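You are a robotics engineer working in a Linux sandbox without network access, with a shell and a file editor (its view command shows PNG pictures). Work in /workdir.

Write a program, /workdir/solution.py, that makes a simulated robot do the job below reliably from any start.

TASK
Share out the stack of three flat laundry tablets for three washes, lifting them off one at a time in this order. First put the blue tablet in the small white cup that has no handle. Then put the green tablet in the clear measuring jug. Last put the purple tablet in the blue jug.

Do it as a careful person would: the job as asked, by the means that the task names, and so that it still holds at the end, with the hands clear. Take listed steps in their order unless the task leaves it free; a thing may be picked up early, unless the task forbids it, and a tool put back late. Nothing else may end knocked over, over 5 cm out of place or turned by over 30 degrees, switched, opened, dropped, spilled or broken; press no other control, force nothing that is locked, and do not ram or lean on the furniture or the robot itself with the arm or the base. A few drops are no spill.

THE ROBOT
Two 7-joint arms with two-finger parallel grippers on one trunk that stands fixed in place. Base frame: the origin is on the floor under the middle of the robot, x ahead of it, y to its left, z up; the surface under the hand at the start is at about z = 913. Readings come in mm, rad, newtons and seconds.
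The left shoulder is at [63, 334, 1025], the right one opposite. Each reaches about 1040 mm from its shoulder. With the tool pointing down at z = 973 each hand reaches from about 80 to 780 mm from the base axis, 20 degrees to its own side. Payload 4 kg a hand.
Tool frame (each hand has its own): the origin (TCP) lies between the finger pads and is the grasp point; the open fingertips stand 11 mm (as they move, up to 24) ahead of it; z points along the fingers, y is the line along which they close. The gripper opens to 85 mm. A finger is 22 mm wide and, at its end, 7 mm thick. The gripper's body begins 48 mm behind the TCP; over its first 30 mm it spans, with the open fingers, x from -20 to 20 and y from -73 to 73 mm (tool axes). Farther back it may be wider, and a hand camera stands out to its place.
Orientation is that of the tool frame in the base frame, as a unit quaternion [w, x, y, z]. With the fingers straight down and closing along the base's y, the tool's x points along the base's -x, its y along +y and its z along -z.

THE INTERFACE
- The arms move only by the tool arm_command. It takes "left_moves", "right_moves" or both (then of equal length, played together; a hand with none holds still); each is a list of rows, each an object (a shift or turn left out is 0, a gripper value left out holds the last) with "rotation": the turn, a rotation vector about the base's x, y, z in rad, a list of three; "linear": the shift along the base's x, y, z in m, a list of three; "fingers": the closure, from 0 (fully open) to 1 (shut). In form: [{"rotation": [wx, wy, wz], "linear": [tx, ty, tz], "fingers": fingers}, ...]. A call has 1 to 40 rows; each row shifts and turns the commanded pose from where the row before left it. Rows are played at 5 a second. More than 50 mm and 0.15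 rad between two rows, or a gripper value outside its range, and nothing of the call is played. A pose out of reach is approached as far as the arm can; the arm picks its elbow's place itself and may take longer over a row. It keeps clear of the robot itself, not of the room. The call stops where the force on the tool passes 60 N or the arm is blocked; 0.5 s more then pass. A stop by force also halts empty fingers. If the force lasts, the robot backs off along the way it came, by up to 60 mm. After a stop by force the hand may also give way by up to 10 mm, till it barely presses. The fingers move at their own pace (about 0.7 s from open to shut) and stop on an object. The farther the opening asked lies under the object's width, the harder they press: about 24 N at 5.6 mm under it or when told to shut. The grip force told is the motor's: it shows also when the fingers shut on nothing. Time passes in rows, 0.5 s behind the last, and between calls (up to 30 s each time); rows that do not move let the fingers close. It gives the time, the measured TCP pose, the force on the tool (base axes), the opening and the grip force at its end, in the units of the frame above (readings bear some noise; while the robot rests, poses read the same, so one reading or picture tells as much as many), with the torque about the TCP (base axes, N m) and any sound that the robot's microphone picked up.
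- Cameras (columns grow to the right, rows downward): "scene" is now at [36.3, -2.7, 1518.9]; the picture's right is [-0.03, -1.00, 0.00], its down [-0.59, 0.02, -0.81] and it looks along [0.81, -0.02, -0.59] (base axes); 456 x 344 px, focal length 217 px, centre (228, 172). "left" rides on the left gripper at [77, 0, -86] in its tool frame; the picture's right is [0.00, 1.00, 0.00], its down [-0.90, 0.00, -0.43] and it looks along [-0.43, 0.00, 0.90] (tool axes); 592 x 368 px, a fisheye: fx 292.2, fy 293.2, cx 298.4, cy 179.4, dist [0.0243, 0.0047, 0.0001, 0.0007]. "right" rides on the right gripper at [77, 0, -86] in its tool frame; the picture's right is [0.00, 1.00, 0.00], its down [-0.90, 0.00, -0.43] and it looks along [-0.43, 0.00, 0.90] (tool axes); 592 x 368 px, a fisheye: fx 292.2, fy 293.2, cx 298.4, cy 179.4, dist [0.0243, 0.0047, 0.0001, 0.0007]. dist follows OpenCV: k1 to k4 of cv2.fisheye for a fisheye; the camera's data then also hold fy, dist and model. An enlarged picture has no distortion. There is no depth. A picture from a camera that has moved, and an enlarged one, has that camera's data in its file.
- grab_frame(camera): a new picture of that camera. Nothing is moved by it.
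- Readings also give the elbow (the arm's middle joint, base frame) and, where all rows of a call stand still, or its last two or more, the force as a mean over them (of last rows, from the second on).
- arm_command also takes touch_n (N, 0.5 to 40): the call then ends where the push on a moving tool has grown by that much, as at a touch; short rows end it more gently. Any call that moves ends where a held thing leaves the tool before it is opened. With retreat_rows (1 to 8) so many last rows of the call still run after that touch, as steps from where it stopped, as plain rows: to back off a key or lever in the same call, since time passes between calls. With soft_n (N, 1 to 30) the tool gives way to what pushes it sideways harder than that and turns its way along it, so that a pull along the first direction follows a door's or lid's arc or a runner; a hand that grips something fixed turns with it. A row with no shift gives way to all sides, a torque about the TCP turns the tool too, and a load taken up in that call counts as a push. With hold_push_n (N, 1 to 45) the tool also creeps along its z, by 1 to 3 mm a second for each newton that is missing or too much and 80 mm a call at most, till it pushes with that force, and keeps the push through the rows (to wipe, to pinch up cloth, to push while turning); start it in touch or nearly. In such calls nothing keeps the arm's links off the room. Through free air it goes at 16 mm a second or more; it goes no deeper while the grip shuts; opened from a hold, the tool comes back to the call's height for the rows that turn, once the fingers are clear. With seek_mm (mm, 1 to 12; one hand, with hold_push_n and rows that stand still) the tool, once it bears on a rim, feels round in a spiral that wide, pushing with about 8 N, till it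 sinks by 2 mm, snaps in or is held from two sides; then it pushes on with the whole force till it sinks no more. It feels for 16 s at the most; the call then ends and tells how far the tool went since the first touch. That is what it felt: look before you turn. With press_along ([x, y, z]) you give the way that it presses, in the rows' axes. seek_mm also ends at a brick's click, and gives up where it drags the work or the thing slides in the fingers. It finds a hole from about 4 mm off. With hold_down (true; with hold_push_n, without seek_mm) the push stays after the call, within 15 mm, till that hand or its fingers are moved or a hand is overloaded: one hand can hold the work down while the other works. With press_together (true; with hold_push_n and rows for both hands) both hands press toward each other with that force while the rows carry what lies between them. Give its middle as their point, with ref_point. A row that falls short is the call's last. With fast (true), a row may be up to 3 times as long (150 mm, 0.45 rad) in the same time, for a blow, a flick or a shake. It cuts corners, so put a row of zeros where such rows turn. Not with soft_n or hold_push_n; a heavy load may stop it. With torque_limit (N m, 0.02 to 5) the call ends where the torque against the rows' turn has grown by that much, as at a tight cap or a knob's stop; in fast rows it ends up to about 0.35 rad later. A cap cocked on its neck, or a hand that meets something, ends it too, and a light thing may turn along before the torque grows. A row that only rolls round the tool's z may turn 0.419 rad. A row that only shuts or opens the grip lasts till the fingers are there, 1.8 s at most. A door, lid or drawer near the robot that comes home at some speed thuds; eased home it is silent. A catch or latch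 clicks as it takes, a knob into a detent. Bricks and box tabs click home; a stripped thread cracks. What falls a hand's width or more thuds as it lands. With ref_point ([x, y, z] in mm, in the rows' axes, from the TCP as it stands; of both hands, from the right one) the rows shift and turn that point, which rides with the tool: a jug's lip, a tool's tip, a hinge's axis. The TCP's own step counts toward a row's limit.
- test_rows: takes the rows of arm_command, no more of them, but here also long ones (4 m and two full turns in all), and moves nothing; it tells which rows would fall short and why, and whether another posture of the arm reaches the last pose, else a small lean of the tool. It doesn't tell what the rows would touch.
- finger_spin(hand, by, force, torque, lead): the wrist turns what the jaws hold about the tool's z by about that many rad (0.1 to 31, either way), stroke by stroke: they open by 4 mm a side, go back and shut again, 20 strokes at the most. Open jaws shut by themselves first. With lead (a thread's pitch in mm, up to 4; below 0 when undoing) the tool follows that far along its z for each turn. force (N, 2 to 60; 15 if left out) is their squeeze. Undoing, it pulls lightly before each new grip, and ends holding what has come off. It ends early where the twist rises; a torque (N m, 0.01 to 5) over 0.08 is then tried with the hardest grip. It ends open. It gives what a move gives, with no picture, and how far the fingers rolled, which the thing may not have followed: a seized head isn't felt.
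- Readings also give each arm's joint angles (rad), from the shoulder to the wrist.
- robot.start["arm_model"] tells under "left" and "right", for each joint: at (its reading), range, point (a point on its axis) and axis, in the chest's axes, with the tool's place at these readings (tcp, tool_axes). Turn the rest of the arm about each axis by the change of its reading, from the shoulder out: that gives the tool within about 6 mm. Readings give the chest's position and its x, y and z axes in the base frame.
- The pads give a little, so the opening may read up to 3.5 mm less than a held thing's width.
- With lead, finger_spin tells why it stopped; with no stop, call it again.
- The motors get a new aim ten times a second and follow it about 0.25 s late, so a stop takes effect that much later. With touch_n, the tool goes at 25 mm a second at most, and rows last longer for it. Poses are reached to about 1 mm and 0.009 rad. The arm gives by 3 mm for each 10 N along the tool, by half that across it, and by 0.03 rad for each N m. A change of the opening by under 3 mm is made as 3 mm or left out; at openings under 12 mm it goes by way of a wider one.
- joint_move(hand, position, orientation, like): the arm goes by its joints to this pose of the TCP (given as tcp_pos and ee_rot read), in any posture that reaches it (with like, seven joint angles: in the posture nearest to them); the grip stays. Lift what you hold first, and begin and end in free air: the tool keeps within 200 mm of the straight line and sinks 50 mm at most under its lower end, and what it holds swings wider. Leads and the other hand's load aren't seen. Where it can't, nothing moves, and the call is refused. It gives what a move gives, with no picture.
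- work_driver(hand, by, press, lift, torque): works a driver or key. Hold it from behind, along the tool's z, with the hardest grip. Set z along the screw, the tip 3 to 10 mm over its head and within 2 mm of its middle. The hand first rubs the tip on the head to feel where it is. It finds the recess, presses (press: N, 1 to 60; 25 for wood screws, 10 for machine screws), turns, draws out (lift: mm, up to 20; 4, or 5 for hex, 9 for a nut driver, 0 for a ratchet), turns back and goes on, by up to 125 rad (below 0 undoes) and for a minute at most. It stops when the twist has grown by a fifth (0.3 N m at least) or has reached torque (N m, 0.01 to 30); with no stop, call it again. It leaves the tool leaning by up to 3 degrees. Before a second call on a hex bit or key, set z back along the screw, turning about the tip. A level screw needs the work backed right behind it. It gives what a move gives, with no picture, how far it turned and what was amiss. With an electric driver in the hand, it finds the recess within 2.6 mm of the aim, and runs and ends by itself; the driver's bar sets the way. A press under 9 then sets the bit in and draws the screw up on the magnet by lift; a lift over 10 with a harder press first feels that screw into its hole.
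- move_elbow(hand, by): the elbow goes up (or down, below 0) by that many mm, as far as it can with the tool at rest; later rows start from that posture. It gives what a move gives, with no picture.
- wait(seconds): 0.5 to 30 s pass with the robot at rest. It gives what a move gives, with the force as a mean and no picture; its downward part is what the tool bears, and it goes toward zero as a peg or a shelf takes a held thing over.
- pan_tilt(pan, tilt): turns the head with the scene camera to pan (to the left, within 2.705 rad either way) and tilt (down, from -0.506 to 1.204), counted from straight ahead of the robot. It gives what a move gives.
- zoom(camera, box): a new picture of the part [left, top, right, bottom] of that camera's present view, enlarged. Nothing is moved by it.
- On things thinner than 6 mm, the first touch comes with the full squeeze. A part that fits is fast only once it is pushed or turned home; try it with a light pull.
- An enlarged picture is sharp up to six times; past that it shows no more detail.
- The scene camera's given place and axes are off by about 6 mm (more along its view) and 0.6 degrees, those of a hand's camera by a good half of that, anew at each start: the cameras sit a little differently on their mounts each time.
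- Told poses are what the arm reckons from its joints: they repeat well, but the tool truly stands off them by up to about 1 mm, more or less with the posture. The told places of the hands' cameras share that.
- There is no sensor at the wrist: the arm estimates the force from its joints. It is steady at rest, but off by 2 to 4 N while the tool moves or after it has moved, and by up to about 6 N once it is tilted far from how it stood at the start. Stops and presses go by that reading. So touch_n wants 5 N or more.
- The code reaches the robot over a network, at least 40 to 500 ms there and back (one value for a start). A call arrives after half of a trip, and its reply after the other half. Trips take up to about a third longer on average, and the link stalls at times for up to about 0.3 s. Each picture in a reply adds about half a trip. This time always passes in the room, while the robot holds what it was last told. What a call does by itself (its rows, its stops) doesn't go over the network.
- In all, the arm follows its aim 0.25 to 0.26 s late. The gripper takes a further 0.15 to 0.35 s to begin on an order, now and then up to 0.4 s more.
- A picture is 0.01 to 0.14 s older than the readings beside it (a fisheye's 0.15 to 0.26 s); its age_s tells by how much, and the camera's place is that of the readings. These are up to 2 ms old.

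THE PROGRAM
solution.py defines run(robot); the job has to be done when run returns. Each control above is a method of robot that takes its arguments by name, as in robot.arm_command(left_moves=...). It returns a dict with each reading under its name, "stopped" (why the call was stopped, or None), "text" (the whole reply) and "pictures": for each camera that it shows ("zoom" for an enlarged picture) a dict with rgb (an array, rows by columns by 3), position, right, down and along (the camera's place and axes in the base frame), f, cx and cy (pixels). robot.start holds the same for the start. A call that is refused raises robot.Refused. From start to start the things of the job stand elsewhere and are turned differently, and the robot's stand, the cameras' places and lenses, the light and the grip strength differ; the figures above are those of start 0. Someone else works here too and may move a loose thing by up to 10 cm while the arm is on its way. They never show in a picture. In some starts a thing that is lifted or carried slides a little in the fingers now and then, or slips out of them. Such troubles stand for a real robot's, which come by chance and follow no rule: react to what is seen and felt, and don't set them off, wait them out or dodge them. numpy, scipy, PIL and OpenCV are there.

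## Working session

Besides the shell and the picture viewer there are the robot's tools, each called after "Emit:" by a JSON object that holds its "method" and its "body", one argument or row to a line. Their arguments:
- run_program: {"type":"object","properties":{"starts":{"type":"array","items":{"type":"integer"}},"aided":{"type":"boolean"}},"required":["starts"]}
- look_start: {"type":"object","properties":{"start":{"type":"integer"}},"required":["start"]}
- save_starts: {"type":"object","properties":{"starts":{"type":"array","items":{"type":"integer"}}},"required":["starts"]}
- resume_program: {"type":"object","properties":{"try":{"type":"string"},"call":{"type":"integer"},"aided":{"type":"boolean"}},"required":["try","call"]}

Start 0 reads:
clock: 0.0
left_tcp_pos: [326.5, 186.3, 1223.9]
left_ee_rot: [0.0, 0.001, 1.0, 0.0]
left_force: [0.0, 0.0, 0.0]
left_wrist_torque: [0.0, 0.0, 0.0]
left_finger_gap: 85.1
left_gripper_force: 0.1
left_joint angles: [0.642, -0.002, 0.154, 1.29, 0.0, 1.855, 2.653]
left_elbow: [64.0, 334.0, 1446.2]
right_tcp_pos: [346.9, -145.2, 1224.0]
right_ee_rot: [0.0, 0.0, 1.0, 0.0]
right_force: [0.0, 0.0, 0.0]
right_wrist_torque: [0.0, 0.0, 0.0]
right_finger_gap: 85.1
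right_gripper_force: 0.0
right_joint angles: [0.511, 0.098, -0.066, 1.183, 0.007, 1.862, 2.566]
right_elbow: [98.1, -315.1, 1444.0]
chest position: [0.0, -0.0, 1024.7]
chest axes: [[1.0, -0.0004, 0.0], [0.0004, 1.0, 0.0], [0.0, 0.0, 1.0]]
head pan, tilt: [-0.03, 0.627]
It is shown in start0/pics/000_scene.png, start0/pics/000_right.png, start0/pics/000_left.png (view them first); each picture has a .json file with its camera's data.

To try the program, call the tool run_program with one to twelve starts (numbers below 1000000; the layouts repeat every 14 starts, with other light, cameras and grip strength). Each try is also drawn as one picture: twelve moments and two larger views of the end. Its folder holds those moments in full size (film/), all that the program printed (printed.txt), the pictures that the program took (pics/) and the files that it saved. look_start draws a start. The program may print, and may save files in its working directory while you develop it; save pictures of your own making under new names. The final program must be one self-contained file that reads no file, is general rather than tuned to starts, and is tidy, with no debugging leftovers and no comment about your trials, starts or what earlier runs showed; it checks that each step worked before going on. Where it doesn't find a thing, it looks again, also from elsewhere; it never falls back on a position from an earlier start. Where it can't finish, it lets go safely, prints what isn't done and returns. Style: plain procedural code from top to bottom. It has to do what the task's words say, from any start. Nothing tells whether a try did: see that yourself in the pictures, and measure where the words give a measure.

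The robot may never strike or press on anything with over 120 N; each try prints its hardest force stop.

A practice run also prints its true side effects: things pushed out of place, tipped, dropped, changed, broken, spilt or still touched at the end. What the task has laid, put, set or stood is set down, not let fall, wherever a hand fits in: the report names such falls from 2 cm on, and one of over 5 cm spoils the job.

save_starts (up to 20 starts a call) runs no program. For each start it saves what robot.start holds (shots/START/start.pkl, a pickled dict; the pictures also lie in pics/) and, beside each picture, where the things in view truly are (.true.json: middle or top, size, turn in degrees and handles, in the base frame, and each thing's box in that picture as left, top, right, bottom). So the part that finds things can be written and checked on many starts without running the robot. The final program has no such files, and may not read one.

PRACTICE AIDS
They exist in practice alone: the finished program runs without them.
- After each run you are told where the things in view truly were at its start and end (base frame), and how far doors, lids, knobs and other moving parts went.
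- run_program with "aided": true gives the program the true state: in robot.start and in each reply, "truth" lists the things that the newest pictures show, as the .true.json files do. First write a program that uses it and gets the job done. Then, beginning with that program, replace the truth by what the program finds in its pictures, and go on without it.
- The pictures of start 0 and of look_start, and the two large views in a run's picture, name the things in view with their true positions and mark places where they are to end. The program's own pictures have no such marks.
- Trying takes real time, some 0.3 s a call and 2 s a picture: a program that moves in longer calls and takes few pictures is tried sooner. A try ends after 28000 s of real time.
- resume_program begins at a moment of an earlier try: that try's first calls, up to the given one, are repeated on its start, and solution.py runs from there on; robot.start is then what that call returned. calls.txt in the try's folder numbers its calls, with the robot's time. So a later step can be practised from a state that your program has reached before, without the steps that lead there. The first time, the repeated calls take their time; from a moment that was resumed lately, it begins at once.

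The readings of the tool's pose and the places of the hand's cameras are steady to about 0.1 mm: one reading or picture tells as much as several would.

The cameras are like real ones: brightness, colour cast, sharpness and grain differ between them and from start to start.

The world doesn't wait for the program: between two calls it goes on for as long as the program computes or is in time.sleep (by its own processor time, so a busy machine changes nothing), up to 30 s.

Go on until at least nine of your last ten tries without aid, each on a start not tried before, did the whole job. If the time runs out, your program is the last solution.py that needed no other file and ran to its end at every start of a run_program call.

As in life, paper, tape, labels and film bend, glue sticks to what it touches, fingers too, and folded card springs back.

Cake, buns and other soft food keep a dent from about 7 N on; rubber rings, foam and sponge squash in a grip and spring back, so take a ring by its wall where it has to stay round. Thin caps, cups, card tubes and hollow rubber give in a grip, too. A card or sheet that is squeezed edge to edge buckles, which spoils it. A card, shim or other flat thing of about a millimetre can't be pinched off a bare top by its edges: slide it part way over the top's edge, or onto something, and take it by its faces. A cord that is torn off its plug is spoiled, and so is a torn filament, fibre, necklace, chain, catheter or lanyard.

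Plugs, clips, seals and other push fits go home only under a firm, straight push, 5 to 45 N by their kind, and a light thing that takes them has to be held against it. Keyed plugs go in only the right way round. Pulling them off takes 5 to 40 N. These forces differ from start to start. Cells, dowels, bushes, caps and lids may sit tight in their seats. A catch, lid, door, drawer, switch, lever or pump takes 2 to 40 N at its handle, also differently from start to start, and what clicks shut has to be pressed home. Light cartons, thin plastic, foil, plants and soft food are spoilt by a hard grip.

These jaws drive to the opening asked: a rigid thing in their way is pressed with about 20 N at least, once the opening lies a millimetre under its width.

```bash
cd /workdir; ls -laR . | head -50; cat start0/pics/*.json; nproc; python3 -c "import cv2, scipy, numpy; print(cv2.__version__, scipy.__version__, numpy.__version__)"
```

```text
.:
total 16
drwxr-xr-x  4 agent agent 4096 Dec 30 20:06 .
drwxr-xr-x 22 root  root  4096 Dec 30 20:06 ..
drwxr-xr-x  2 agent agent 4096 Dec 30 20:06 pics
drwxr-xr-x  3 agent agent 4096 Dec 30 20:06 start0

./pics:
total 8
drwxr-xr-x 2 agent agent 4096 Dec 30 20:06 .
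drwxr-xr-x 4 agent agent 4096 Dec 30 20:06 ..

./start0:
total 12
drwxr-xr-x 3 agent agent 4096 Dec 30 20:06 .
drwxr-xr-x 4 agent agent 4096 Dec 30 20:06 ..
drwxr-xr-x 2 agent agent 4096 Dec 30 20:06 pics

./start0/pics:
total 840
drwxr-xr-x 2 agent agent   4096 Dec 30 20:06 .
drwxr-xr-x 3 agent agent   4096 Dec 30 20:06 ..
-rw-r--r-- 1 agent agent    267 Jan  1  1970 000_left.json
-rw-r--r-- 1 agent agent 292698 Jan  1  1970 000_left.png
-rw-r--r-- 1 agent agent    268 Jan  1  1970 000_right.json
-rw-r--r-- 1 agent agent 343320 Jan  1  1970 000_right.png
-rw-r--r-- 1 agent agent    195 Jan  1  1970 000_scene.json
-rw-r--r-- 1 agent agent 199248 Jan  1  1970 000_scene.png
{"position": [250.4, 186.0, 1310.9], "right": [0.0002, 1.0, 0.0013], "down": [0.9035, -0.0007, 0.4286], "along": [0.4286, 0.001, -0.9035], "f": 292.2, "cx": 298.4, "cy": 179.4, "fy": 293.2, "dist": [0.0243, 0.0047, 0.0001, 0.0007], "model": "fisheye", "age_s": 0.151}{"position": [270.9, -143.6, 1310.2], "right": [-0.0009, 1.0, -0.0002], "down": [0.9038, 0.0009, 0.428], "along": [0.428, 0.0002, -0.9038], "f": 292.2, "cx": 298.4, "cy": 179.4, "fy": 293.2, "dist": [0.0243, 0.0047, 0.0001, 0.0007], "model": "fisheye", "age_s": 0.223}{"position": [36.3, -2.7, 1518.9], "right": [-0.0299, -0.9996, 0.0], "down": [-0.5858, 0.0175, -0.8102], "along": [0.8099, -0.0242, -0.5861], "f": 217.1, "cx": 228.0, "cy": 172.0, "age_s": 0.028}2
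4.12.0 1.16.1 2.3.5
```

View /workdir/start0/pics/000_scene.png

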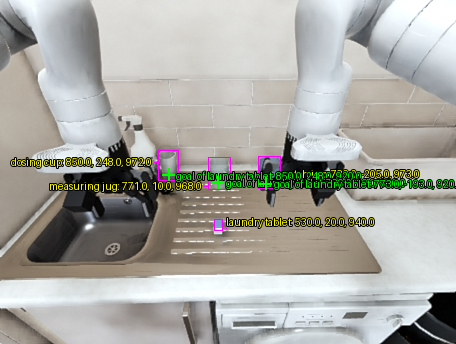

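View /workdir/start0/pics/000_right.png

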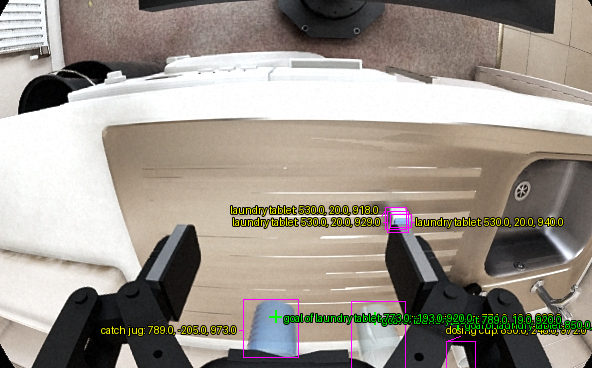

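View /workdir/start0/pics/000_left.png

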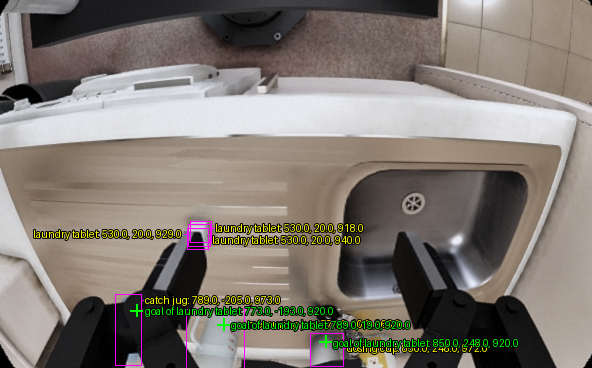

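Emit:
{"method": "save_starts", "body": {
  "starts": [0,1,2,3,4,5,6,7,8,9,10,11,12,13]
}}

```text
shots/0: start.pkl, pics/000_scene.true.json, pics/000_right.true.json, pics/000_left.true.json
shots/1: start.pkl, pics/000_scene.true.json, pics/000_right.true.json, pics/000_left.true.json
shots/2: start.pkl, pics/000_scene.true.json, pics/000_right.true.json, pics/000_left.true.json
shots/3: start.pkl, pics/000_scene.true.json, pics/000_right.true.json, pics/000_left.true.json
shots/4: start.pkl, pics/000_scene.true.json, pics/000_right.true.json, pics/000_left.true.json
shots/5: start.pkl, pics/000_scene.true.json, pics/000_right.true.json, pics/000_left.true.json
shots/6: start.pkl, pics/000_scene.true.json, pics/000_right.true.json, pics/000_left.true.json
shots/7: start.pkl, pics/000_scene.true.json, pics/000_right.true.json, pics/000_left.true.json
shots/8: start.pkl, pics/000_scene.true.json, pics/000_right.true.json, pics/000_left.true.json
shots/9: start.pkl, pics/000_scene.true.json, pics/000_right.true.json, pics/000_left.true.json
shots/10: start.pkl, pics/000_scene.true.json, pics/000_right.true.json, pics/000_left.true.json
shots/11: start.pkl, pics/000_scene.true.json, pics/000_right.true.json, pics/000_left.true.json
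shots/12: start.pkl, pics/000_scene.true.json, pics/000_right.true.json, pics/000_left.true.json
shots/13: start.pkl, pics/000_scene.true.json, pics/000_right.true.json, pics/000_left.true.json
```

```bash
cd /workdir; ls shots/0 shots/0/pics; cat shots/0/pics/000_scene.true.json; echo; python3 -c "
import pickle
s=pickle.load(open('shots/0/start.pkl','rb'))
for k,v in s.items():
    if k=='pictures':
        for c,p in v.items(): print(c,{a:(b if a!='rgb' else b.shape) for a,b in p.items()})
    else: print(k,repr(v))
"
```

```text
shots/0:
pics
start.pkl

shots/0/pics:
000_left.json
000_left.png
000_left.true.json
000_right.json
000_right.png
000_right.true.json
000_scene.json
000_scene.png
000_scene.true.json
{"time_s": 0.0, "things": [{"name": "laundry tablet", "centre": [530.0, 20.0, 940.0], "size": [40.0, 30.0, 11.0], "yaw": 180.0, "tilt": 0, "foot_top_z": [935.0, 946.0], "box": [214, 219, 222, 230]}, {"name": "dosing cup", "centre": [850.0, 248.0, 972.0], "size": [76.0, 74.0, 118.0], "yaw": 180.0, "tilt": 0, "foot_top_z": [913.0, 1031.0], "box": [158, 150, 178, 180]}, {"name": "laundry tablet", "centre": [530.0, 20.0, 929.0], "size": [40.0, 30.0, 11.0], "yaw": 180.0, "tilt": 0, "foot_top_z": [924.0, 935.0]}, {"name": "measuring jug", "centre": [771.0, 10.0, 968.0], "size": [130.0, 88.0, 110.0], "yaw": -154.0, "tilt": 0, "foot_top_z": [913.0, 1023.0], "handles": [[720.0, -16.0, 977.0]], "box": [208, 157, 230, 189]}, {"name": "laundry tablet", "centre": [530.0, 20.0, 918.0], "size": [40.0, 30.0, 11.0], "yaw": 180.0, "tilt": 0, "foot_top_z": [913.0, 924.0]}, {"name": "catch jug", "centre": [789.0, -205.0, 973.0], "size": [140.0, 98.0, 120.0], "yaw": -36.0, "tilt": 0, "foot_top_z": [913.0, 1033.0], "handles": [[839.0, -242.0, 983.0]], "box": [258, 156, 280, 188]}]}
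stopped None
text 'clock: 0.0\nleft_tcp_pos: [326.5, 186.3, 1223.9]\nleft_ee_rot: [0.0, 0.001, 1.0, 0.0]\nleft_force: [0.0, 0.0, 0.0]\nleft_wrist_torque: [0.0, 0.0, 0.0]\nleft_finger_gap: 85.1\nleft_gripper_force: 0.1\nleft_joint angles: [0.642, -0.002, 0.154, 1.29, 0.0, 1.855, 2.653]\nleft_elbow: [64.0, 334.0, 1446.2]\nright_tcp_pos: [346.9, -145.2, 1224.0]\nright_ee_rot: [0.0, 0.0, 1.0, 0.0]\nright_force: [0.0, 0.0, 0.0]\nright_wrist_torque: [0.0, 0.0, 0.0]\nright_finger_gap: 85.1\nright_gripper_force: 0.0\nright_joint angles: [0.511, 0.098, -0.066, 1.183, 0.007, 1.862, 2.566]\nright_elbow: [98.1, -315.1, 1444.0]\nchest position: [0.0, -0.0, 1024.7]\nchest axes: [[1.0, -0.0004, 0.0], [0.0004, 1.0, 0.0], [0.0, 0.0, 1.0]]\nhead pan, tilt: [-0.03, 0.627]'
clock 0.0
left_tcp_pos [326.5, 186.3, 1223.9]
left_ee_rot [0.0, 0.001, 1.0, 0.0]
left_force [0.0, 0.0, 0.0]
left_wrist_torque [0.0, 0.0, 0.0]
left_finger_gap 85.1
left_gripper_force 0.1
left_joint angles [0.642, -0.002, 0.154, 1.29, 0.0, 1.855, 2.653]
left_elbow [64.0, 334.0, 1446.2]
right_tcp_pos [346.9, -145.2, 1224.0]
right_ee_rot [0.0, 0.0, 1.0, 0.0]
right_force [0.0, 0.0, 0.0]
right_wrist_torque [0.0, 0.0, 0.0]
right_finger_gap 85.1
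right_gripper_force 0.0
right_joint angles [0.511, 0.098, -0.066, 1.183, 0.007, 1.862, 2.566]
right_elbow [98.1, -315.1, 1444.0]
chest position [0.0, -0.0, 1024.7]
chest axes [[1.0, -0.0004, 0.0], [0.0004, 1.0, 0.0], [0.0, 0.0, 1.0]]
head pan, tilt [-0.03, 0.627]
scene {'position': array([  36.3,   -2.7, 1518.9]), 'right': array([-0.0299, -0.9996,  0.    ]), 'down': array([-0.5858,  0.0175, -0.8102]), 'along': array([ 0.8099, -0.0242, -0.5861]), 'f': 217.1, 'cx': 228.0, 'cy': 172.0, 'age_s': 0.028, 'rgb': (344, 456, 3)}
right {'position': array([ 270.9, -143.6, 1310.2]), 'right': array([-9.e-04,  1.e+00, -2.e-04]), 'down': array([9.038e-01, 9.000e-04, 4.280e-01]), 'along': array([ 4.280e-01,  2.000e-04, -9.038e-01]), 'f': 292.2, 'cx': 298.4, 'cy': 179.4, 'fy': 293.2, 'dist': array([0.0243, 0.0047, 0.0001, 0.0007]), 'model': 'fisheye', 'age_s': 0.223, 'rgb': (368, 592, 3)}
left {'position': array([ 250.4,  186. , 1310.9]), 'right': array([2.0e-04, 1.0e+00, 1.3e-03]), 'down': array([ 9.035e-01, -7.000e-04,  4.286e-01]), 'along': array([ 0.4286,  0.001 , -0.9035]), 'f': 292.2, 'cx': 298.4, 'cy': 179.4, 'fy': 293.2, 'dist': array([0.0243, 0.0047, 0.0001, 0.0007]), 'model': 'fisheye', 'age_s': 0.151, 'rgb': (368, 592, 3)}
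arm_model {'left': {'at': [0.6428, -0.00192, 0.15324, 1.2891, 0.00052, 1.85511, 2.6536], 'range': [[-3.05433, 3.05433], [-2.19911, 2.19911], [-3.05433, 3.05433], [0.03491, 2.53073], [-3.05433, 3.05433], [-2.04204, 2.04204], [-3.05433, 3.05433]], 'point': [[60.0, 330.0, -128.4], [63.2, 334.3, 0.0], [66.7, 339.6, 210.4], [63.4, 334.2, 420.8], [237.0, 234.5, 479.1], [326.7, 186.6, 508.7], [326.5, 186.5, 341.2]], 'axis': [[0.0, 0.0, -1.0], [0.5994, 0.8004, 0.0], [-0.0015, 0.0011, 1.0], [0.4702, 0.8825, -0.0003], [0.8474, -0.4514, 0.2797], [0.4701, 0.8826, 0.0003], [-0.0007, 0.0007, -1.0]], 'slides': [False, False, False, False, False, False, False], 'tcp': [326.4, 186.6, 199.2], 'tool_axes': [[-1.0, 0.0014, 0.0007], [0.0014, 1.0, 0.0007], [-0.0007, 0.0007, -1.0]]}, 'right': {'at': [0.51173, 0.09844, -0.0665, 1.18264, 0.00681, 1.86174, 2.56511], 'range': [[-3.05433, 3.05433], [-2.19911, 2.19911], [-3.05433, 3.05433], [0.03491, 2.53073], [-3.05433, 3.05433], [-2.04204, 2.04204], [-3.05433, 3.05433]], 'point': [[60.0, -330.0, -128.4], [62.6, -334.7, 0.0], [83.8, -330.1, 209.4], [98.3, -314.7, 418.8], [262.4, -200.5, 478.4], [347.4, -145.1, 508.7], [347.1, -145.0, 341.2]], 'axis': [[0.0, 0.0, 1.0], [-0.4897, 0.8719, 0.0], [-0.0857, -0.0481, -0.9952], [-0.5463, 0.8376, 0.0065], [-0.8036, -0.5219, -0.2859], [-0.5447, 0.8386, 0.0001], [0.0009, 0.0005, 1.0]], 'slides': [False, False, False, False, False, False, False], 'tcp': [347.0, -145.1, 199.2], 'tool_axes': [[-1.0, 0.0004, 0.0009], [0.0004, 1.0, -0.0005], [-0.0009, -0.0005, -1.0]]}}
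```

```bash
cd /workdir; python3 -c "
import json,pickle
for i in range(14):
    s=pickle.load(open(f'shots/{i}/start.pkl','rb'))
    print(i, s['left_tcp_pos'], s['right_tcp_pos'], s['chest position'], s['head pan, tilt'], s['pictures']['scene']['position'])
    seen={}
    for c in ['scene','left','right']:
        t=json.load(open(f'shots/{i}/pics/000_{c}.true.json'))
        if c=='scene': 
            for o in (t if isinstance(t,list) else t.get('things',t)): print('   ',o)
"
```

```text
0 [326.5, 186.3, 1223.9] [346.9, -145.2, 1224.0] [0.0, -0.0, 1024.7] [-0.03, 0.627] [  36.3   -2.7 1518.9]
    {'name': 'laundry tablet', 'centre': [530.0, 20.0, 940.0], 'size': [40.0, 30.0, 11.0], 'yaw': 180.0, 'tilt': 0, 'foot_top_z': [935.0, 946.0], 'box': [214, 219, 222, 230]}
    {'name': 'dosing cup', 'centre': [850.0, 248.0, 972.0], 'size': [76.0, 74.0, 118.0], 'yaw': 180.0, 'tilt': 0, 'foot_top_z': [913.0, 1031.0], 'box': [158, 150, 178, 180]}
    {'name': 'laundry tablet', 'centre': [530.0, 20.0, 929.0], 'size': [40.0, 30.0, 11.0], 'yaw': 180.0, 'tilt': 0, 'foot_top_z': [924.0, 935.0]}
    {'name': 'measuring jug', 'centre': [771.0, 10.0, 968.0], 'size': [130.0, 88.0, 110.0], 'yaw': -154.0, 'tilt': 0, 'foot_top_z': [913.0, 1023.0], 'handles': [[720.0, -16.0, 977.0]], 'box': [208, 157, 230, 189]}
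    {'name': 'laundry tablet', 'centre': [530.0, 20.0, 918.0], 'size': [40.0, 30.0, 11.0], 'yaw': 180.0, 'tilt': 0, 'foot_top_z': [913.0, 924.0]}
    {'name': 'catch jug', 'centre': [789.0, -205.0, 973.0], 'size': [140.0, 98.0, 120.0], 'yaw': -36.0, 'tilt': 0, 'foot_top_z': [913.0, 1033.0], 'handles': [[839.0, -242.0, 983.0]], 'box': [258, 156, 280, 188]}
1 [335.1, 170.5, 1223.5] [353.0, -129.5, 1224.2] [-0.0, 0.1, 1024.8] [-0.14, 0.754] [  30.1  -12.  1507.3]
    {'name': 'laundry tablet', 'centre': [480.0, 20.0, 940.0], 'size': [40.0, 30.0, 11.0], 'yaw': 180.0, 'tilt': 0, 'foot_top_z': [935.0, 946.0], 'box': [196, 199, 205, 210]}
    {'name': 'dosing cup', 'centre': [576.0, 209.0, 972.0], 'size': [76.0, 74.0, 118.0], 'yaw': -77.0, 'tilt': 0, 'foot_top_z': [913.0, 1031.0], 'box': [132, 167, 160, 202]}
    {'name': 'laundry tablet', 'centre': [480.0, 20.0, 929.0], 'size': [40.0, 30.0, 11.0], 'yaw': 180.0, 'tilt': 0, 'foot_top_z': [924.0, 935.0]}
    {'name': 'measuring jug', 'centre': [707.0, 79.0, 968.0], 'size': [130.0, 88.0, 110.0], 'yaw': 90.0, 'tilt': 0, 'foot_top_z': [913.0, 1023.0], 'handles': [[707.0, 136.0, 977.0]], 'box': [167, 144, 199, 176]}
    {'name': 'laundry tablet', 'centre': [480.0, 20.0, 918.0], 'size': [40.0, 30.0, 11.0], 'yaw': 180.0, 'tilt': 0, 'foot_top_z': [913.0, 924.0]}
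    {'name': 'catch jug', 'centre': [686.0, -308.0, 973.0], 'size': [140.0, 98.0, 120.0], 'yaw': -65.0, 'tilt': 0, 'foot_top_z': [913.0, 1033.0], 'handles': [[713.0, -365.0, 983.0]], 'box': [258, 148, 277, 173]}
    {'name': 'cold tap handle', 'centre': [724.0, 290.0, 1038.0], 'handles': [[724.0, 290.0, 1040.0]], 'moves': 'turns', 'axis': [0.0, 0.0, 1.0], 'pivot': [724.0, 290.0, 1033.0], 'now': 0.0, 'shut_open': [0.0, 180.0]}
2 [349.3, 139.9, 1224.1] [334.6, -172.1, 1224.3] [0.2, 0.0, 1024.7] [-0.227, 0.627] [  35.   -21.1 1518.1]
    {'name': 'laundry tablet', 'centre': [480.0, 20.0, 940.0], 'size': [40.0, 30.0, 11.0], 'yaw': 180.0, 'tilt': 0, 'foot_top_z': [935.0, 946.0], 'box': [182, 228, 192, 241]}
    {'name': 'dosing cup', 'centre': [779.0, 35.0, 972.0], 'size': [76.0, 74.0, 118.0], 'yaw': 80.0, 'tilt': 0, 'foot_top_z': [913.0, 1031.0], 'box': [167, 162, 187, 191]}
    {'name': 'laundry tablet', 'centre': [480.0, 20.0, 929.0], 'size': [40.0, 30.0, 11.0], 'yaw': 180.0, 'tilt': 0, 'foot_top_z': [924.0, 935.0]}
    {'name': 'measuring jug', 'centre': [552.0, 156.0, 968.0], 'size': [130.0, 88.0, 110.0], 'yaw': 175.0, 'tilt': 0, 'foot_top_z': [913.0, 1023.0], 'handles': [[495.0, 161.0, 977.0]], 'box': [129, 197, 161, 239]}
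    {'name': 'laundry tablet', 'centre': [480.0, 20.0, 918.0], 'size': [40.0, 30.0, 11.0], 'yaw': 180.0, 'tilt': 0, 'foot_top_z': [913.0, 924.0]}
    {'name': 'catch jug', 'centre': [568.0, -319.0, 973.0], 'size': [140.0, 98.0, 120.0], 'yaw': 39.0, 'tilt': 0, 'foot_top_z': [913.0, 1033.0], 'handles': [[617.0, -280.0, 983.0]], 'box': [255, 178, 289, 216]}
    {'name': 'cold tap handle', 'centre': [724.0, 290.0, 1038.0], 'handles': [[724.0, 290.0, 1040.0]], 'moves': 'turns', 'axis': [0.0, 0.0, 1.0], 'pivot': [724.0, 290.0, 1033.0], 'now': 0.0, 'shut_open': [0.0, 180.0]}
3 [314.8, 207.1, 1224.2] [359.7, -107.7, 1245.6] [-0.2, -0.3, 1025.0] [0.066, 0.812] [  27.9    5.5 1502.5]
    {'name': 'laundry tablet', 'centre': [530.0, 70.0, 940.0], 'size': [40.0, 30.0, 11.0], 'yaw': 180.0, 'tilt': 0, 'foot_top_z': [935.0, 946.0], 'box': [216, 171, 225, 182]}
    {'name': 'dosing cup', 'centre': [835.0, 272.0, 972.0], 'size': [76.0, 74.0, 118.0], 'yaw': -68.0, 'tilt': 0, 'foot_top_z': [913.0, 1031.0], 'box': [168, 100, 189, 132]}
    {'name': 'laundry tablet', 'centre': [530.0, 70.0, 929.0], 'size': [40.0, 30.0, 11.0], 'yaw': 180.0, 'tilt': 0, 'foot_top_z': [924.0, 935.0]}
    {'name': 'measuring jug', 'centre': [791.0, -121.0, 968.0], 'size': [130.0, 88.0, 110.0], 'yaw': 129.0, 'tilt': 0, 'foot_top_z': [913.0, 1023.0], 'handles': [[756.0, -76.0, 977.0]], 'box': [261, 107, 288, 141]}
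    {'name': 'laundry tablet', 'centre': [530.0, 70.0, 918.0], 'size': [40.0, 30.0, 11.0], 'yaw': 180.0, 'tilt': 0, 'foot_top_z': [913.0, 924.0]}
    {'name': 'catch jug', 'centre': [728.0, 101.0, 973.0], 'size': [140.0, 98.0, 120.0], 'yaw': 110.0, 'tilt': 0, 'foot_top_z': [913.0, 1033.0], 'handles': [[707.0, 159.0, 983.0]], 'box': [199, 112, 235, 151]}
4 [344.4, 151.3, 1257.5] [334.8, -171.6, 1247.2] [-0.0, 0.0, 1024.9] [-0.003, 0.723] [ 3.2400e+01 -2.0000e-01  1.5101e+03]
    {'name': 'laundry tablet', 'centre': [530.0, 20.0, 940.0], 'size': [40.0, 30.0, 11.0], 'yaw': 180.0, 'tilt': 0, 'foot_top_z': [935.0, 946.0], 'box': [218, 194, 227, 205]}
    {'name': 'dosing cup', 'centre': [658.0, 135.0, 972.0], 'size': [76.0, 74.0, 118.0], 'yaw': 52.0, 'tilt': 0, 'foot_top_z': [913.0, 1031.0], 'box': [180, 150, 203, 185]}
    {'name': 'laundry tablet', 'centre': [530.0, 20.0, 929.0], 'size': [40.0, 30.0, 11.0], 'yaw': 180.0, 'tilt': 0, 'foot_top_z': [924.0, 935.0]}
    {'name': 'measuring jug', 'centre': [684.0, -33.0, 968.0], 'size': [130.0, 88.0, 110.0], 'yaw': -152.0, 'tilt': 0, 'foot_top_z': [913.0, 1023.0], 'handles': [[634.0, -59.0, 977.0]], 'box': [223, 144, 246, 179]}
    {'name': 'laundry tablet', 'centre': [530.0, 20.0, 918.0], 'size': [40.0, 30.0, 11.0], 'yaw': 180.0, 'tilt': 0, 'foot_top_z': [913.0, 924.0]}
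    {'name': 'catch jug', 'centre': [820.0, -209.0, 973.0], 'size': [140.0, 98.0, 120.0], 'yaw': 164.0, 'tilt': 0, 'foot_top_z': [913.0, 1033.0], 'handles': [[760.0, -192.0, 983.0]], 'box': [265, 124, 291, 158]}
5 [361.9, 101.2, 1224.3] [325.1, -189.5, 1260.4] [-0.1, -0.1, 1024.8] [-0.209, 0.827] [  25.4  -17.3 1501.1]
    {'name': 'laundry tablet', 'centre': [480.0, 70.0, 940.0], 'size': [40.0, 30.0, 11.0], 'yaw': 180.0, 'tilt': 0, 'foot_top_z': [935.0, 946.0], 'box': [164, 187, 175, 201]}
    {'name': 'dosing cup', 'centre': [642.0, 202.0, 972.0], 'size': [76.0, 74.0, 118.0], 'yaw': 93.0, 'tilt': 0, 'foot_top_z': [913.0, 1031.0], 'box': [104, 134, 139, 175]}
    {'name': 'laundry tablet', 'centre': [480.0, 70.0, 929.0], 'size': [40.0, 30.0, 11.0], 'yaw': 180.0, 'tilt': 0, 'foot_top_z': [924.0, 935.0]}
    {'name': 'measuring jug', 'centre': [739.0, -90.0, 968.0], 'size': [130.0, 88.0, 110.0], 'yaw': 45.0, 'tilt': 0, 'foot_top_z': [913.0, 1023.0], 'handles': [[779.0, -50.0, 977.0]], 'box': [194, 109, 226, 148]}
    {'name': 'laundry tablet', 'centre': [480.0, 70.0, 918.0], 'size': [40.0, 30.0, 11.0], 'yaw': 180.0, 'tilt': 0, 'foot_top_z': [913.0, 924.0]}
    {'name': 'catch jug', 'centre': [366.0, -248.0, 973.0], 'size': [140.0, 98.0, 120.0], 'yaw': 81.0, 'tilt': 0, 'foot_top_z': [913.0, 1033.0], 'handles': [[376.0, -187.0, 983.0]], 'box': [263, 172, 320, 226]}
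6 [369.4, 73.2, 1224.3] [314.2, -207.0, 1223.7] [0.0, 0.0, 1024.7] [-0.159, 0.688] [  32.9  -14.1 1513.3]
    {'name': 'laundry tablet', 'centre': [480.0, 20.0, 940.0], 'size': [40.0, 30.0, 11.0], 'yaw': 180.0, 'tilt': 0, 'foot_top_z': [935.0, 946.0], 'box': [196, 212, 205, 223]}
    {'name': 'dosing cup', 'centre': [586.0, 203.0, 972.0], 'size': [76.0, 74.0, 118.0], 'yaw': 161.0, 'tilt': 0, 'foot_top_z': [913.0, 1031.0], 'box': [136, 181, 163, 213]}
    {'name': 'laundry tablet', 'centre': [480.0, 20.0, 929.0], 'size': [40.0, 30.0, 11.0], 'yaw': 180.0, 'tilt': 0, 'foot_top_z': [924.0, 935.0]}
    {'name': 'measuring jug', 'centre': [555.0, -169.0, 968.0], 'size': [130.0, 88.0, 110.0], 'yaw': 145.0, 'tilt': 0, 'foot_top_z': [913.0, 1023.0], 'handles': [[508.0, -136.0, 977.0]], 'box': [237, 172, 260, 206]}
    {'name': 'laundry tablet', 'centre': [480.0, 20.0, 918.0], 'size': [40.0, 30.0, 11.0], 'yaw': 180.0, 'tilt': 0, 'foot_top_z': [913.0, 924.0]}
    {'name': 'catch jug', 'centre': [688.0, -343.0, 973.0], 'size': [140.0, 98.0, 120.0], 'yaw': 133.0, 'tilt': 0, 'foot_top_z': [913.0, 1033.0], 'handles': [[646.0, -297.0, 983.0]], 'box': [272, 148, 287, 179]}
7 [358.7, 113.8, 1224.0] [336.7, -167.1, 1224.4] [-0.1, 0.1, 1024.7] [-0.257, 0.625] [  33.4  -23.5 1519. ]
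    {'name': 'laundry tablet', 'centre': [480.0, 20.0, 940.0], 'size': [40.0, 30.0, 11.0], 'yaw': 180.0, 'tilt': 0, 'foot_top_z': [935.0, 946.0], 'box': [169, 237, 181, 252]}
    {'name': 'dosing cup', 'centre': [671.0, 103.0, 972.0], 'size': [76.0, 74.0, 118.0], 'yaw': 26.0, 'tilt': 0, 'foot_top_z': [913.0, 1031.0], 'box': [131, 180, 158, 218]}
    {'name': 'laundry tablet', 'centre': [480.0, 20.0, 929.0], 'size': [40.0, 30.0, 11.0], 'yaw': 180.0, 'tilt': 0, 'foot_top_z': [924.0, 935.0]}
    {'name': 'measuring jug', 'centre': [735.0, -56.0, 968.0], 'size': [130.0, 88.0, 110.0], 'yaw': -78.0, 'tilt': 0, 'foot_top_z': [913.0, 1023.0], 'handles': [[747.0, -112.0, 977.0]], 'box': [170, 166, 204, 201]}
    {'name': 'laundry tablet', 'centre': [480.0, 20.0, 918.0], 'size': [40.0, 30.0, 11.0], 'yaw': 180.0, 'tilt': 0, 'foot_top_z': [913.0, 924.0]}
    {'name': 'catch jug', 'centre': [660.0, -298.0, 973.0], 'size': [140.0, 98.0, 120.0], 'yaw': -20.0, 'tilt': 0, 'foot_top_z': [913.0, 1033.0], 'handles': [[718.0, -319.0, 983.0]], 'box': [242, 173, 269, 207]}
    {'name': 'cold tap handle', 'centre': [724.0, 290.0, 1038.0], 'handles': [[724.0, 290.0, 1040.0]], 'moves': 'turns', 'axis': [0.0, 0.0, 1.0], 'pivot': [724.0, 290.0, 1033.0], 'now': 0.0, 'shut_open': [0.0, 180.0]}
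8 [355.6, 122.8, 1250.6] [358.4, -115.5, 1223.8] [0.1, -0.2, 1024.8] [-0.012, 0.623] [ 3.6400e+01 -1.2000e+00  1.5191e+03]
    {'name': 'laundry tablet', 'centre': [480.0, 20.0, 940.0], 'size': [40.0, 30.0, 11.0], 'yaw': 180.0, 'tilt': 0, 'foot_top_z': [935.0, 946.0], 'box': [216, 227, 225, 239]}
    {'name': 'dosing cup', 'centre': [637.0, 140.0, 972.0], 'size': [76.0, 74.0, 118.0], 'yaw': 135.0, 'tilt': 0, 'foot_top_z': [913.0, 1031.0], 'box': [178, 178, 200, 212]}
    {'name': 'laundry tablet', 'centre': [480.0, 20.0, 929.0], 'size': [40.0, 30.0, 11.0], 'yaw': 180.0, 'tilt': 0, 'foot_top_z': [924.0, 935.0]}
    {'name': 'measuring jug', 'centre': [762.0, -11.0, 968.0], 'size': [130.0, 88.0, 110.0], 'yaw': 4.0, 'tilt': 0, 'foot_top_z': [913.0, 1023.0], 'handles': [[819.0, -6.0, 977.0]], 'box': [218, 161, 240, 194]}
    {'name': 'laundry tablet', 'centre': [480.0, 20.0, 918.0], 'size': [40.0, 30.0, 11.0], 'yaw': 180.0, 'tilt': 0, 'foot_top_z': [913.0, 924.0]}
    {'name': 'catch jug', 'centre': [590.0, -138.0, 973.0], 'size': [140.0, 98.0, 120.0], 'yaw': 118.0, 'tilt': 0, 'foot_top_z': [913.0, 1033.0], 'handles': [[561.0, -83.0, 983.0]], 'box': [248, 181, 284, 220]}
9 [356.4, 120.8, 1224.4] [329.3, -180.9, 1224.4] [-0.2, -0.1, 1024.6] [-0.059, 0.618] [  36.4   -5.6 1519.6]
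    {'name': 'laundry tablet', 'centre': [480.0, 70.0, 940.0], 'size': [40.0, 30.0, 11.0], 'yaw': 180.0, 'tilt': 0, 'foot_top_z': [935.0, 946.0], 'box': [192, 238, 202, 251]}
    {'name': 'dosing cup', 'centre': [779.0, 255.0, 972.0], 'size': [76.0, 74.0, 118.0], 'yaw': 93.0, 'tilt': 0, 'foot_top_z': [913.0, 1031.0], 'box': [148, 182, 164, 196]}
    {'name': 'laundry tablet', 'centre': [480.0, 70.0, 929.0], 'size': [40.0, 30.0, 11.0], 'yaw': 180.0, 'tilt': 0, 'foot_top_z': [924.0, 935.0]}
    {'name': 'measuring jug', 'centre': [743.0, -73.0, 968.0], 'size': [130.0, 88.0, 110.0], 'yaw': 168.0, 'tilt': 0, 'foot_top_z': [913.0, 1023.0], 'handles': [[688.0, -62.0, 977.0]], 'box': [225, 163, 248, 197]}
    {'name': 'laundry tablet', 'centre': [480.0, 70.0, 918.0], 'size': [40.0, 30.0, 11.0], 'yaw': 180.0, 'tilt': 0, 'foot_top_z': [913.0, 924.0]}
    {'name': 'catch jug', 'centre': [498.0, -313.0, 973.0], 'size': [140.0, 98.0, 120.0], 'yaw': -33.0, 'tilt': 0, 'foot_top_z': [913.0, 1033.0], 'handles': [[550.0, -346.0, 983.0]], 'box': [299, 204, 340, 255]}
10 [370.3, 67.2, 1224.0] [319.0, -199.3, 1224.1] [-0.0, -0.1, 1024.8] [-0.122, 0.866] [  24.6   -9.9 1498. ]
    {'name': 'laundry tablet', 'centre': [480.0, -180.0, 940.0], 'size': [40.0, 30.0, 11.0], 'yaw': 180.0, 'tilt': 0, 'foot_top_z': [935.0, 946.0], 'box': [257, 168, 267, 179]}
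    {'name': 'dosing cup', 'centre': [710.0, 168.0, 972.0], 'size': [76.0, 74.0, 118.0], 'yaw': 55.0, 'tilt': 0, 'foot_top_z': [913.0, 1031.0], 'box': [151, 117, 174, 149]}
    {'name': 'laundry tablet', 'centre': [480.0, -180.0, 929.0], 'size': [40.0, 30.0, 11.0], 'yaw': 180.0, 'tilt': 0, 'foot_top_z': [924.0, 935.0]}
    {'name': 'measuring jug', 'centre': [670.0, -252.0, 968.0], 'size': [130.0, 88.0, 110.0], 'yaw': 134.0, 'tilt': 0, 'foot_top_z': [913.0, 1023.0], 'handles': [[630.0, -211.0, 977.0]], 'box': [260, 110, 281, 145]}
    {'name': 'laundry tablet', 'centre': [480.0, -180.0, 918.0], 'size': [40.0, 30.0, 11.0], 'yaw': 180.0, 'tilt': 0, 'foot_top_z': [913.0, 924.0]}
    {'name': 'catch jug', 'centre': [429.0, -322.0, 973.0], 'size': [140.0, 98.0, 120.0], 'yaw': 150.0, 'tilt': 0, 'foot_top_z': [913.0, 1033.0], 'handles': [[376.0, -292.0, 983.0]], 'box': [293, 146, 333, 194]}
    {'name': 'cold tap handle', 'centre': [724.0, 90.0, 1038.0], 'handles': [[724.0, 90.0, 1040.0]], 'moves': 'turns', 'axis': [0.0, 0.0, 1.0], 'pivot': [724.0, 90.0, 1033.0], 'now': 0.0, 'shut_open': [0.0, 180.0], 'box': [173, 114, 184, 122]}
    {'name': 'sink plug', 'centre': [688.0, 48.0, 925.0], 'size': [48.0, 48.0, 23.0], 'yaw': -150.0, 'tilt': 0, 'foot_top_z': [913.0, 936.0], 'box': [189, 139, 201, 148]}
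11 [321.6, 195.2, 1252.3] [341.9, -156.8, 1224.3] [0.1, -0.1, 1024.8] [0.072, 0.583] [  37.5    6.7 1522.9]
    {'name': 'laundry tablet', 'centre': [480.0, 20.0, 940.0], 'size': [40.0, 30.0, 11.0], 'yaw': 180.0, 'tilt': 0, 'foot_top_z': [935.0, 946.0], 'box': [227, 234, 236, 245]}
    {'name': 'dosing cup', 'centre': [780.0, 166.0, 972.0], 'size': [76.0, 74.0, 118.0], 'yaw': -1.0, 'tilt': 0, 'foot_top_z': [913.0, 1031.0], 'box': [196, 166, 212, 194]}
    {'name': 'laundry tablet', 'centre': [480.0, 20.0, 929.0], 'size': [40.0, 30.0, 11.0], 'yaw': 180.0, 'tilt': 0, 'foot_top_z': [924.0, 935.0]}
    {'name': 'measuring jug', 'centre': [651.0, 130.0, 968.0], 'size': [130.0, 88.0, 110.0], 'yaw': -171.0, 'tilt': 0, 'foot_top_z': [913.0, 1023.0], 'handles': [[595.0, 121.0, 977.0]], 'box': [197, 181, 218, 214]}
    {'name': 'laundry tablet', 'centre': [480.0, 20.0, 918.0], 'size': [40.0, 30.0, 11.0], 'yaw': 180.0, 'tilt': 0, 'foot_top_z': [913.0, 924.0]}
    {'name': 'catch jug', 'centre': [766.0, -176.0, 973.0], 'size': [140.0, 98.0, 120.0], 'yaw': 9.0, 'tilt': 0, 'foot_top_z': [913.0, 1033.0], 'handles': [[827.0, -167.0, 983.0]], 'box': [267, 171, 287, 205]}
12 [356.5, 120.5, 1224.2] [345.0, -150.5, 1247.8] [0.2, -0.1, 1025.0] [-0.154, 0.724] [  31.2  -13.5 1509.9]
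    {'name': 'laundry tablet', 'centre': [480.0, -30.0, 940.0], 'size': [40.0, 30.0, 11.0], 'yaw': 180.0, 'tilt': 0, 'foot_top_z': [935.0, 946.0], 'box': [205, 205, 215, 217]}
    {'name': 'dosing cup', 'centre': [703.0, 300.0, 972.0], 'size': [76.0, 74.0, 118.0], 'yaw': -170.0, 'tilt': 0, 'foot_top_z': [913.0, 1031.0], 'box': [109, 162, 131, 187]}
    {'name': 'laundry tablet', 'centre': [480.0, -30.0, 929.0], 'size': [40.0, 30.0, 11.0], 'yaw': 180.0, 'tilt': 0, 'foot_top_z': [924.0, 935.0]}
    {'name': 'measuring jug', 'centre': [768.0, -19.0, 968.0], 'size': [130.0, 88.0, 110.0], 'yaw': -39.0, 'tilt': 0, 'foot_top_z': [913.0, 1023.0], 'handles': [[812.0, -55.0, 977.0]], 'box': [185, 138, 210, 172]}
    {'name': 'laundry tablet', 'centre': [480.0, -30.0, 918.0], 'size': [40.0, 30.0, 11.0], 'yaw': 180.0, 'tilt': 0, 'foot_top_z': [913.0, 924.0]}
    {'name': 'catch jug', 'centre': [488.0, -389.0, 973.0], 'size': [140.0, 98.0, 120.0], 'yaw': 156.0, 'tilt': 0, 'foot_top_z': [913.0, 1033.0], 'handles': [[431.0, -363.0, 983.0]], 'box': [298, 164, 336, 210]}
    {'name': 'cold tap handle', 'centre': [724.0, 240.0, 1038.0], 'handles': [[724.0, 240.0, 1040.0]], 'moves': 'turns', 'axis': [0.0, 0.0, 1.0], 'pivot': [724.0, 240.0, 1033.0], 'now': 0.0, 'shut_open': [0.0, 180.0]}
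13 [348.8, 140.9, 1224.0] [342.5, -155.7, 1224.0] [-0.1, -0.0, 1024.9] [-0.066, 0.857] [  26.3   -5.5 1497.7]
    {'name': 'laundry tablet', 'centre': [530.0, 20.0, 940.0], 'size': [40.0, 30.0, 11.0], 'yaw': 180.0, 'tilt': 0, 'foot_top_z': [935.0, 946.0], 'box': [210, 163, 217, 172]}
    {'name': 'dosing cup', 'centre': [648.0, 149.0, 972.0], 'size': [76.0, 74.0, 118.0], 'yaw': 72.0, 'tilt': 0, 'foot_top_z': [913.0, 1031.0], 'box': [179, 130, 194, 159]}
    {'name': 'laundry tablet', 'centre': [530.0, 20.0, 929.0], 'size': [40.0, 30.0, 11.0], 'yaw': 180.0, 'tilt': 0, 'foot_top_z': [924.0, 935.0]}
    {'name': 'measuring jug', 'centre': [826.0, 93.0, 968.0], 'size': [130.0, 88.0, 110.0], 'yaw': -111.0, 'tilt': 0, 'foot_top_z': [913.0, 1023.0], 'handles': [[806.0, 40.0, 977.0]], 'box': [185, 109, 210, 135]}
    {'name': 'laundry tablet', 'centre': [530.0, 20.0, 918.0], 'size': [40.0, 30.0, 11.0], 'yaw': 180.0, 'tilt': 0, 'foot_top_z': [913.0, 924.0]}
    {'name': 'catch jug', 'centre': [674.0, -166.0, 973.0], 'size': [140.0, 98.0, 120.0], 'yaw': -138.0, 'tilt': 0, 'foot_top_z': [913.0, 1033.0], 'handles': [[628.0, -207.0, 983.0]], 'box': [238, 121, 264, 152]}
```

```bash
cd /workdir; mkdir -p view; python3 -c "
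import pickle,numpy as np,cv2
from PIL import Image
ims=[]
for i in range(14):
    s=pickle.load(open(f'shots/{i}/start.pkl','rb'))
    im=s['pictures']['scene']['rgb'].copy()
    im=cv2.resize(im,None,fx=2,fy=2,interpolation=cv2.INTER_CUBIC)
    cv2.putText(im,str(i),(10,40),0,1.2,(255,0,0),2)
    ims.append(im)
ims+= [np.zeros_like(ims[0])]*2
for k in range(4):
    a=ims[4*k:4*k+4]
    Image.fromarray(np.vstack([np.hstack(a[:2]),np.hstack(a[2:])])).save(f'view/sc{k}.png')
"
```

```text
(no output)
```

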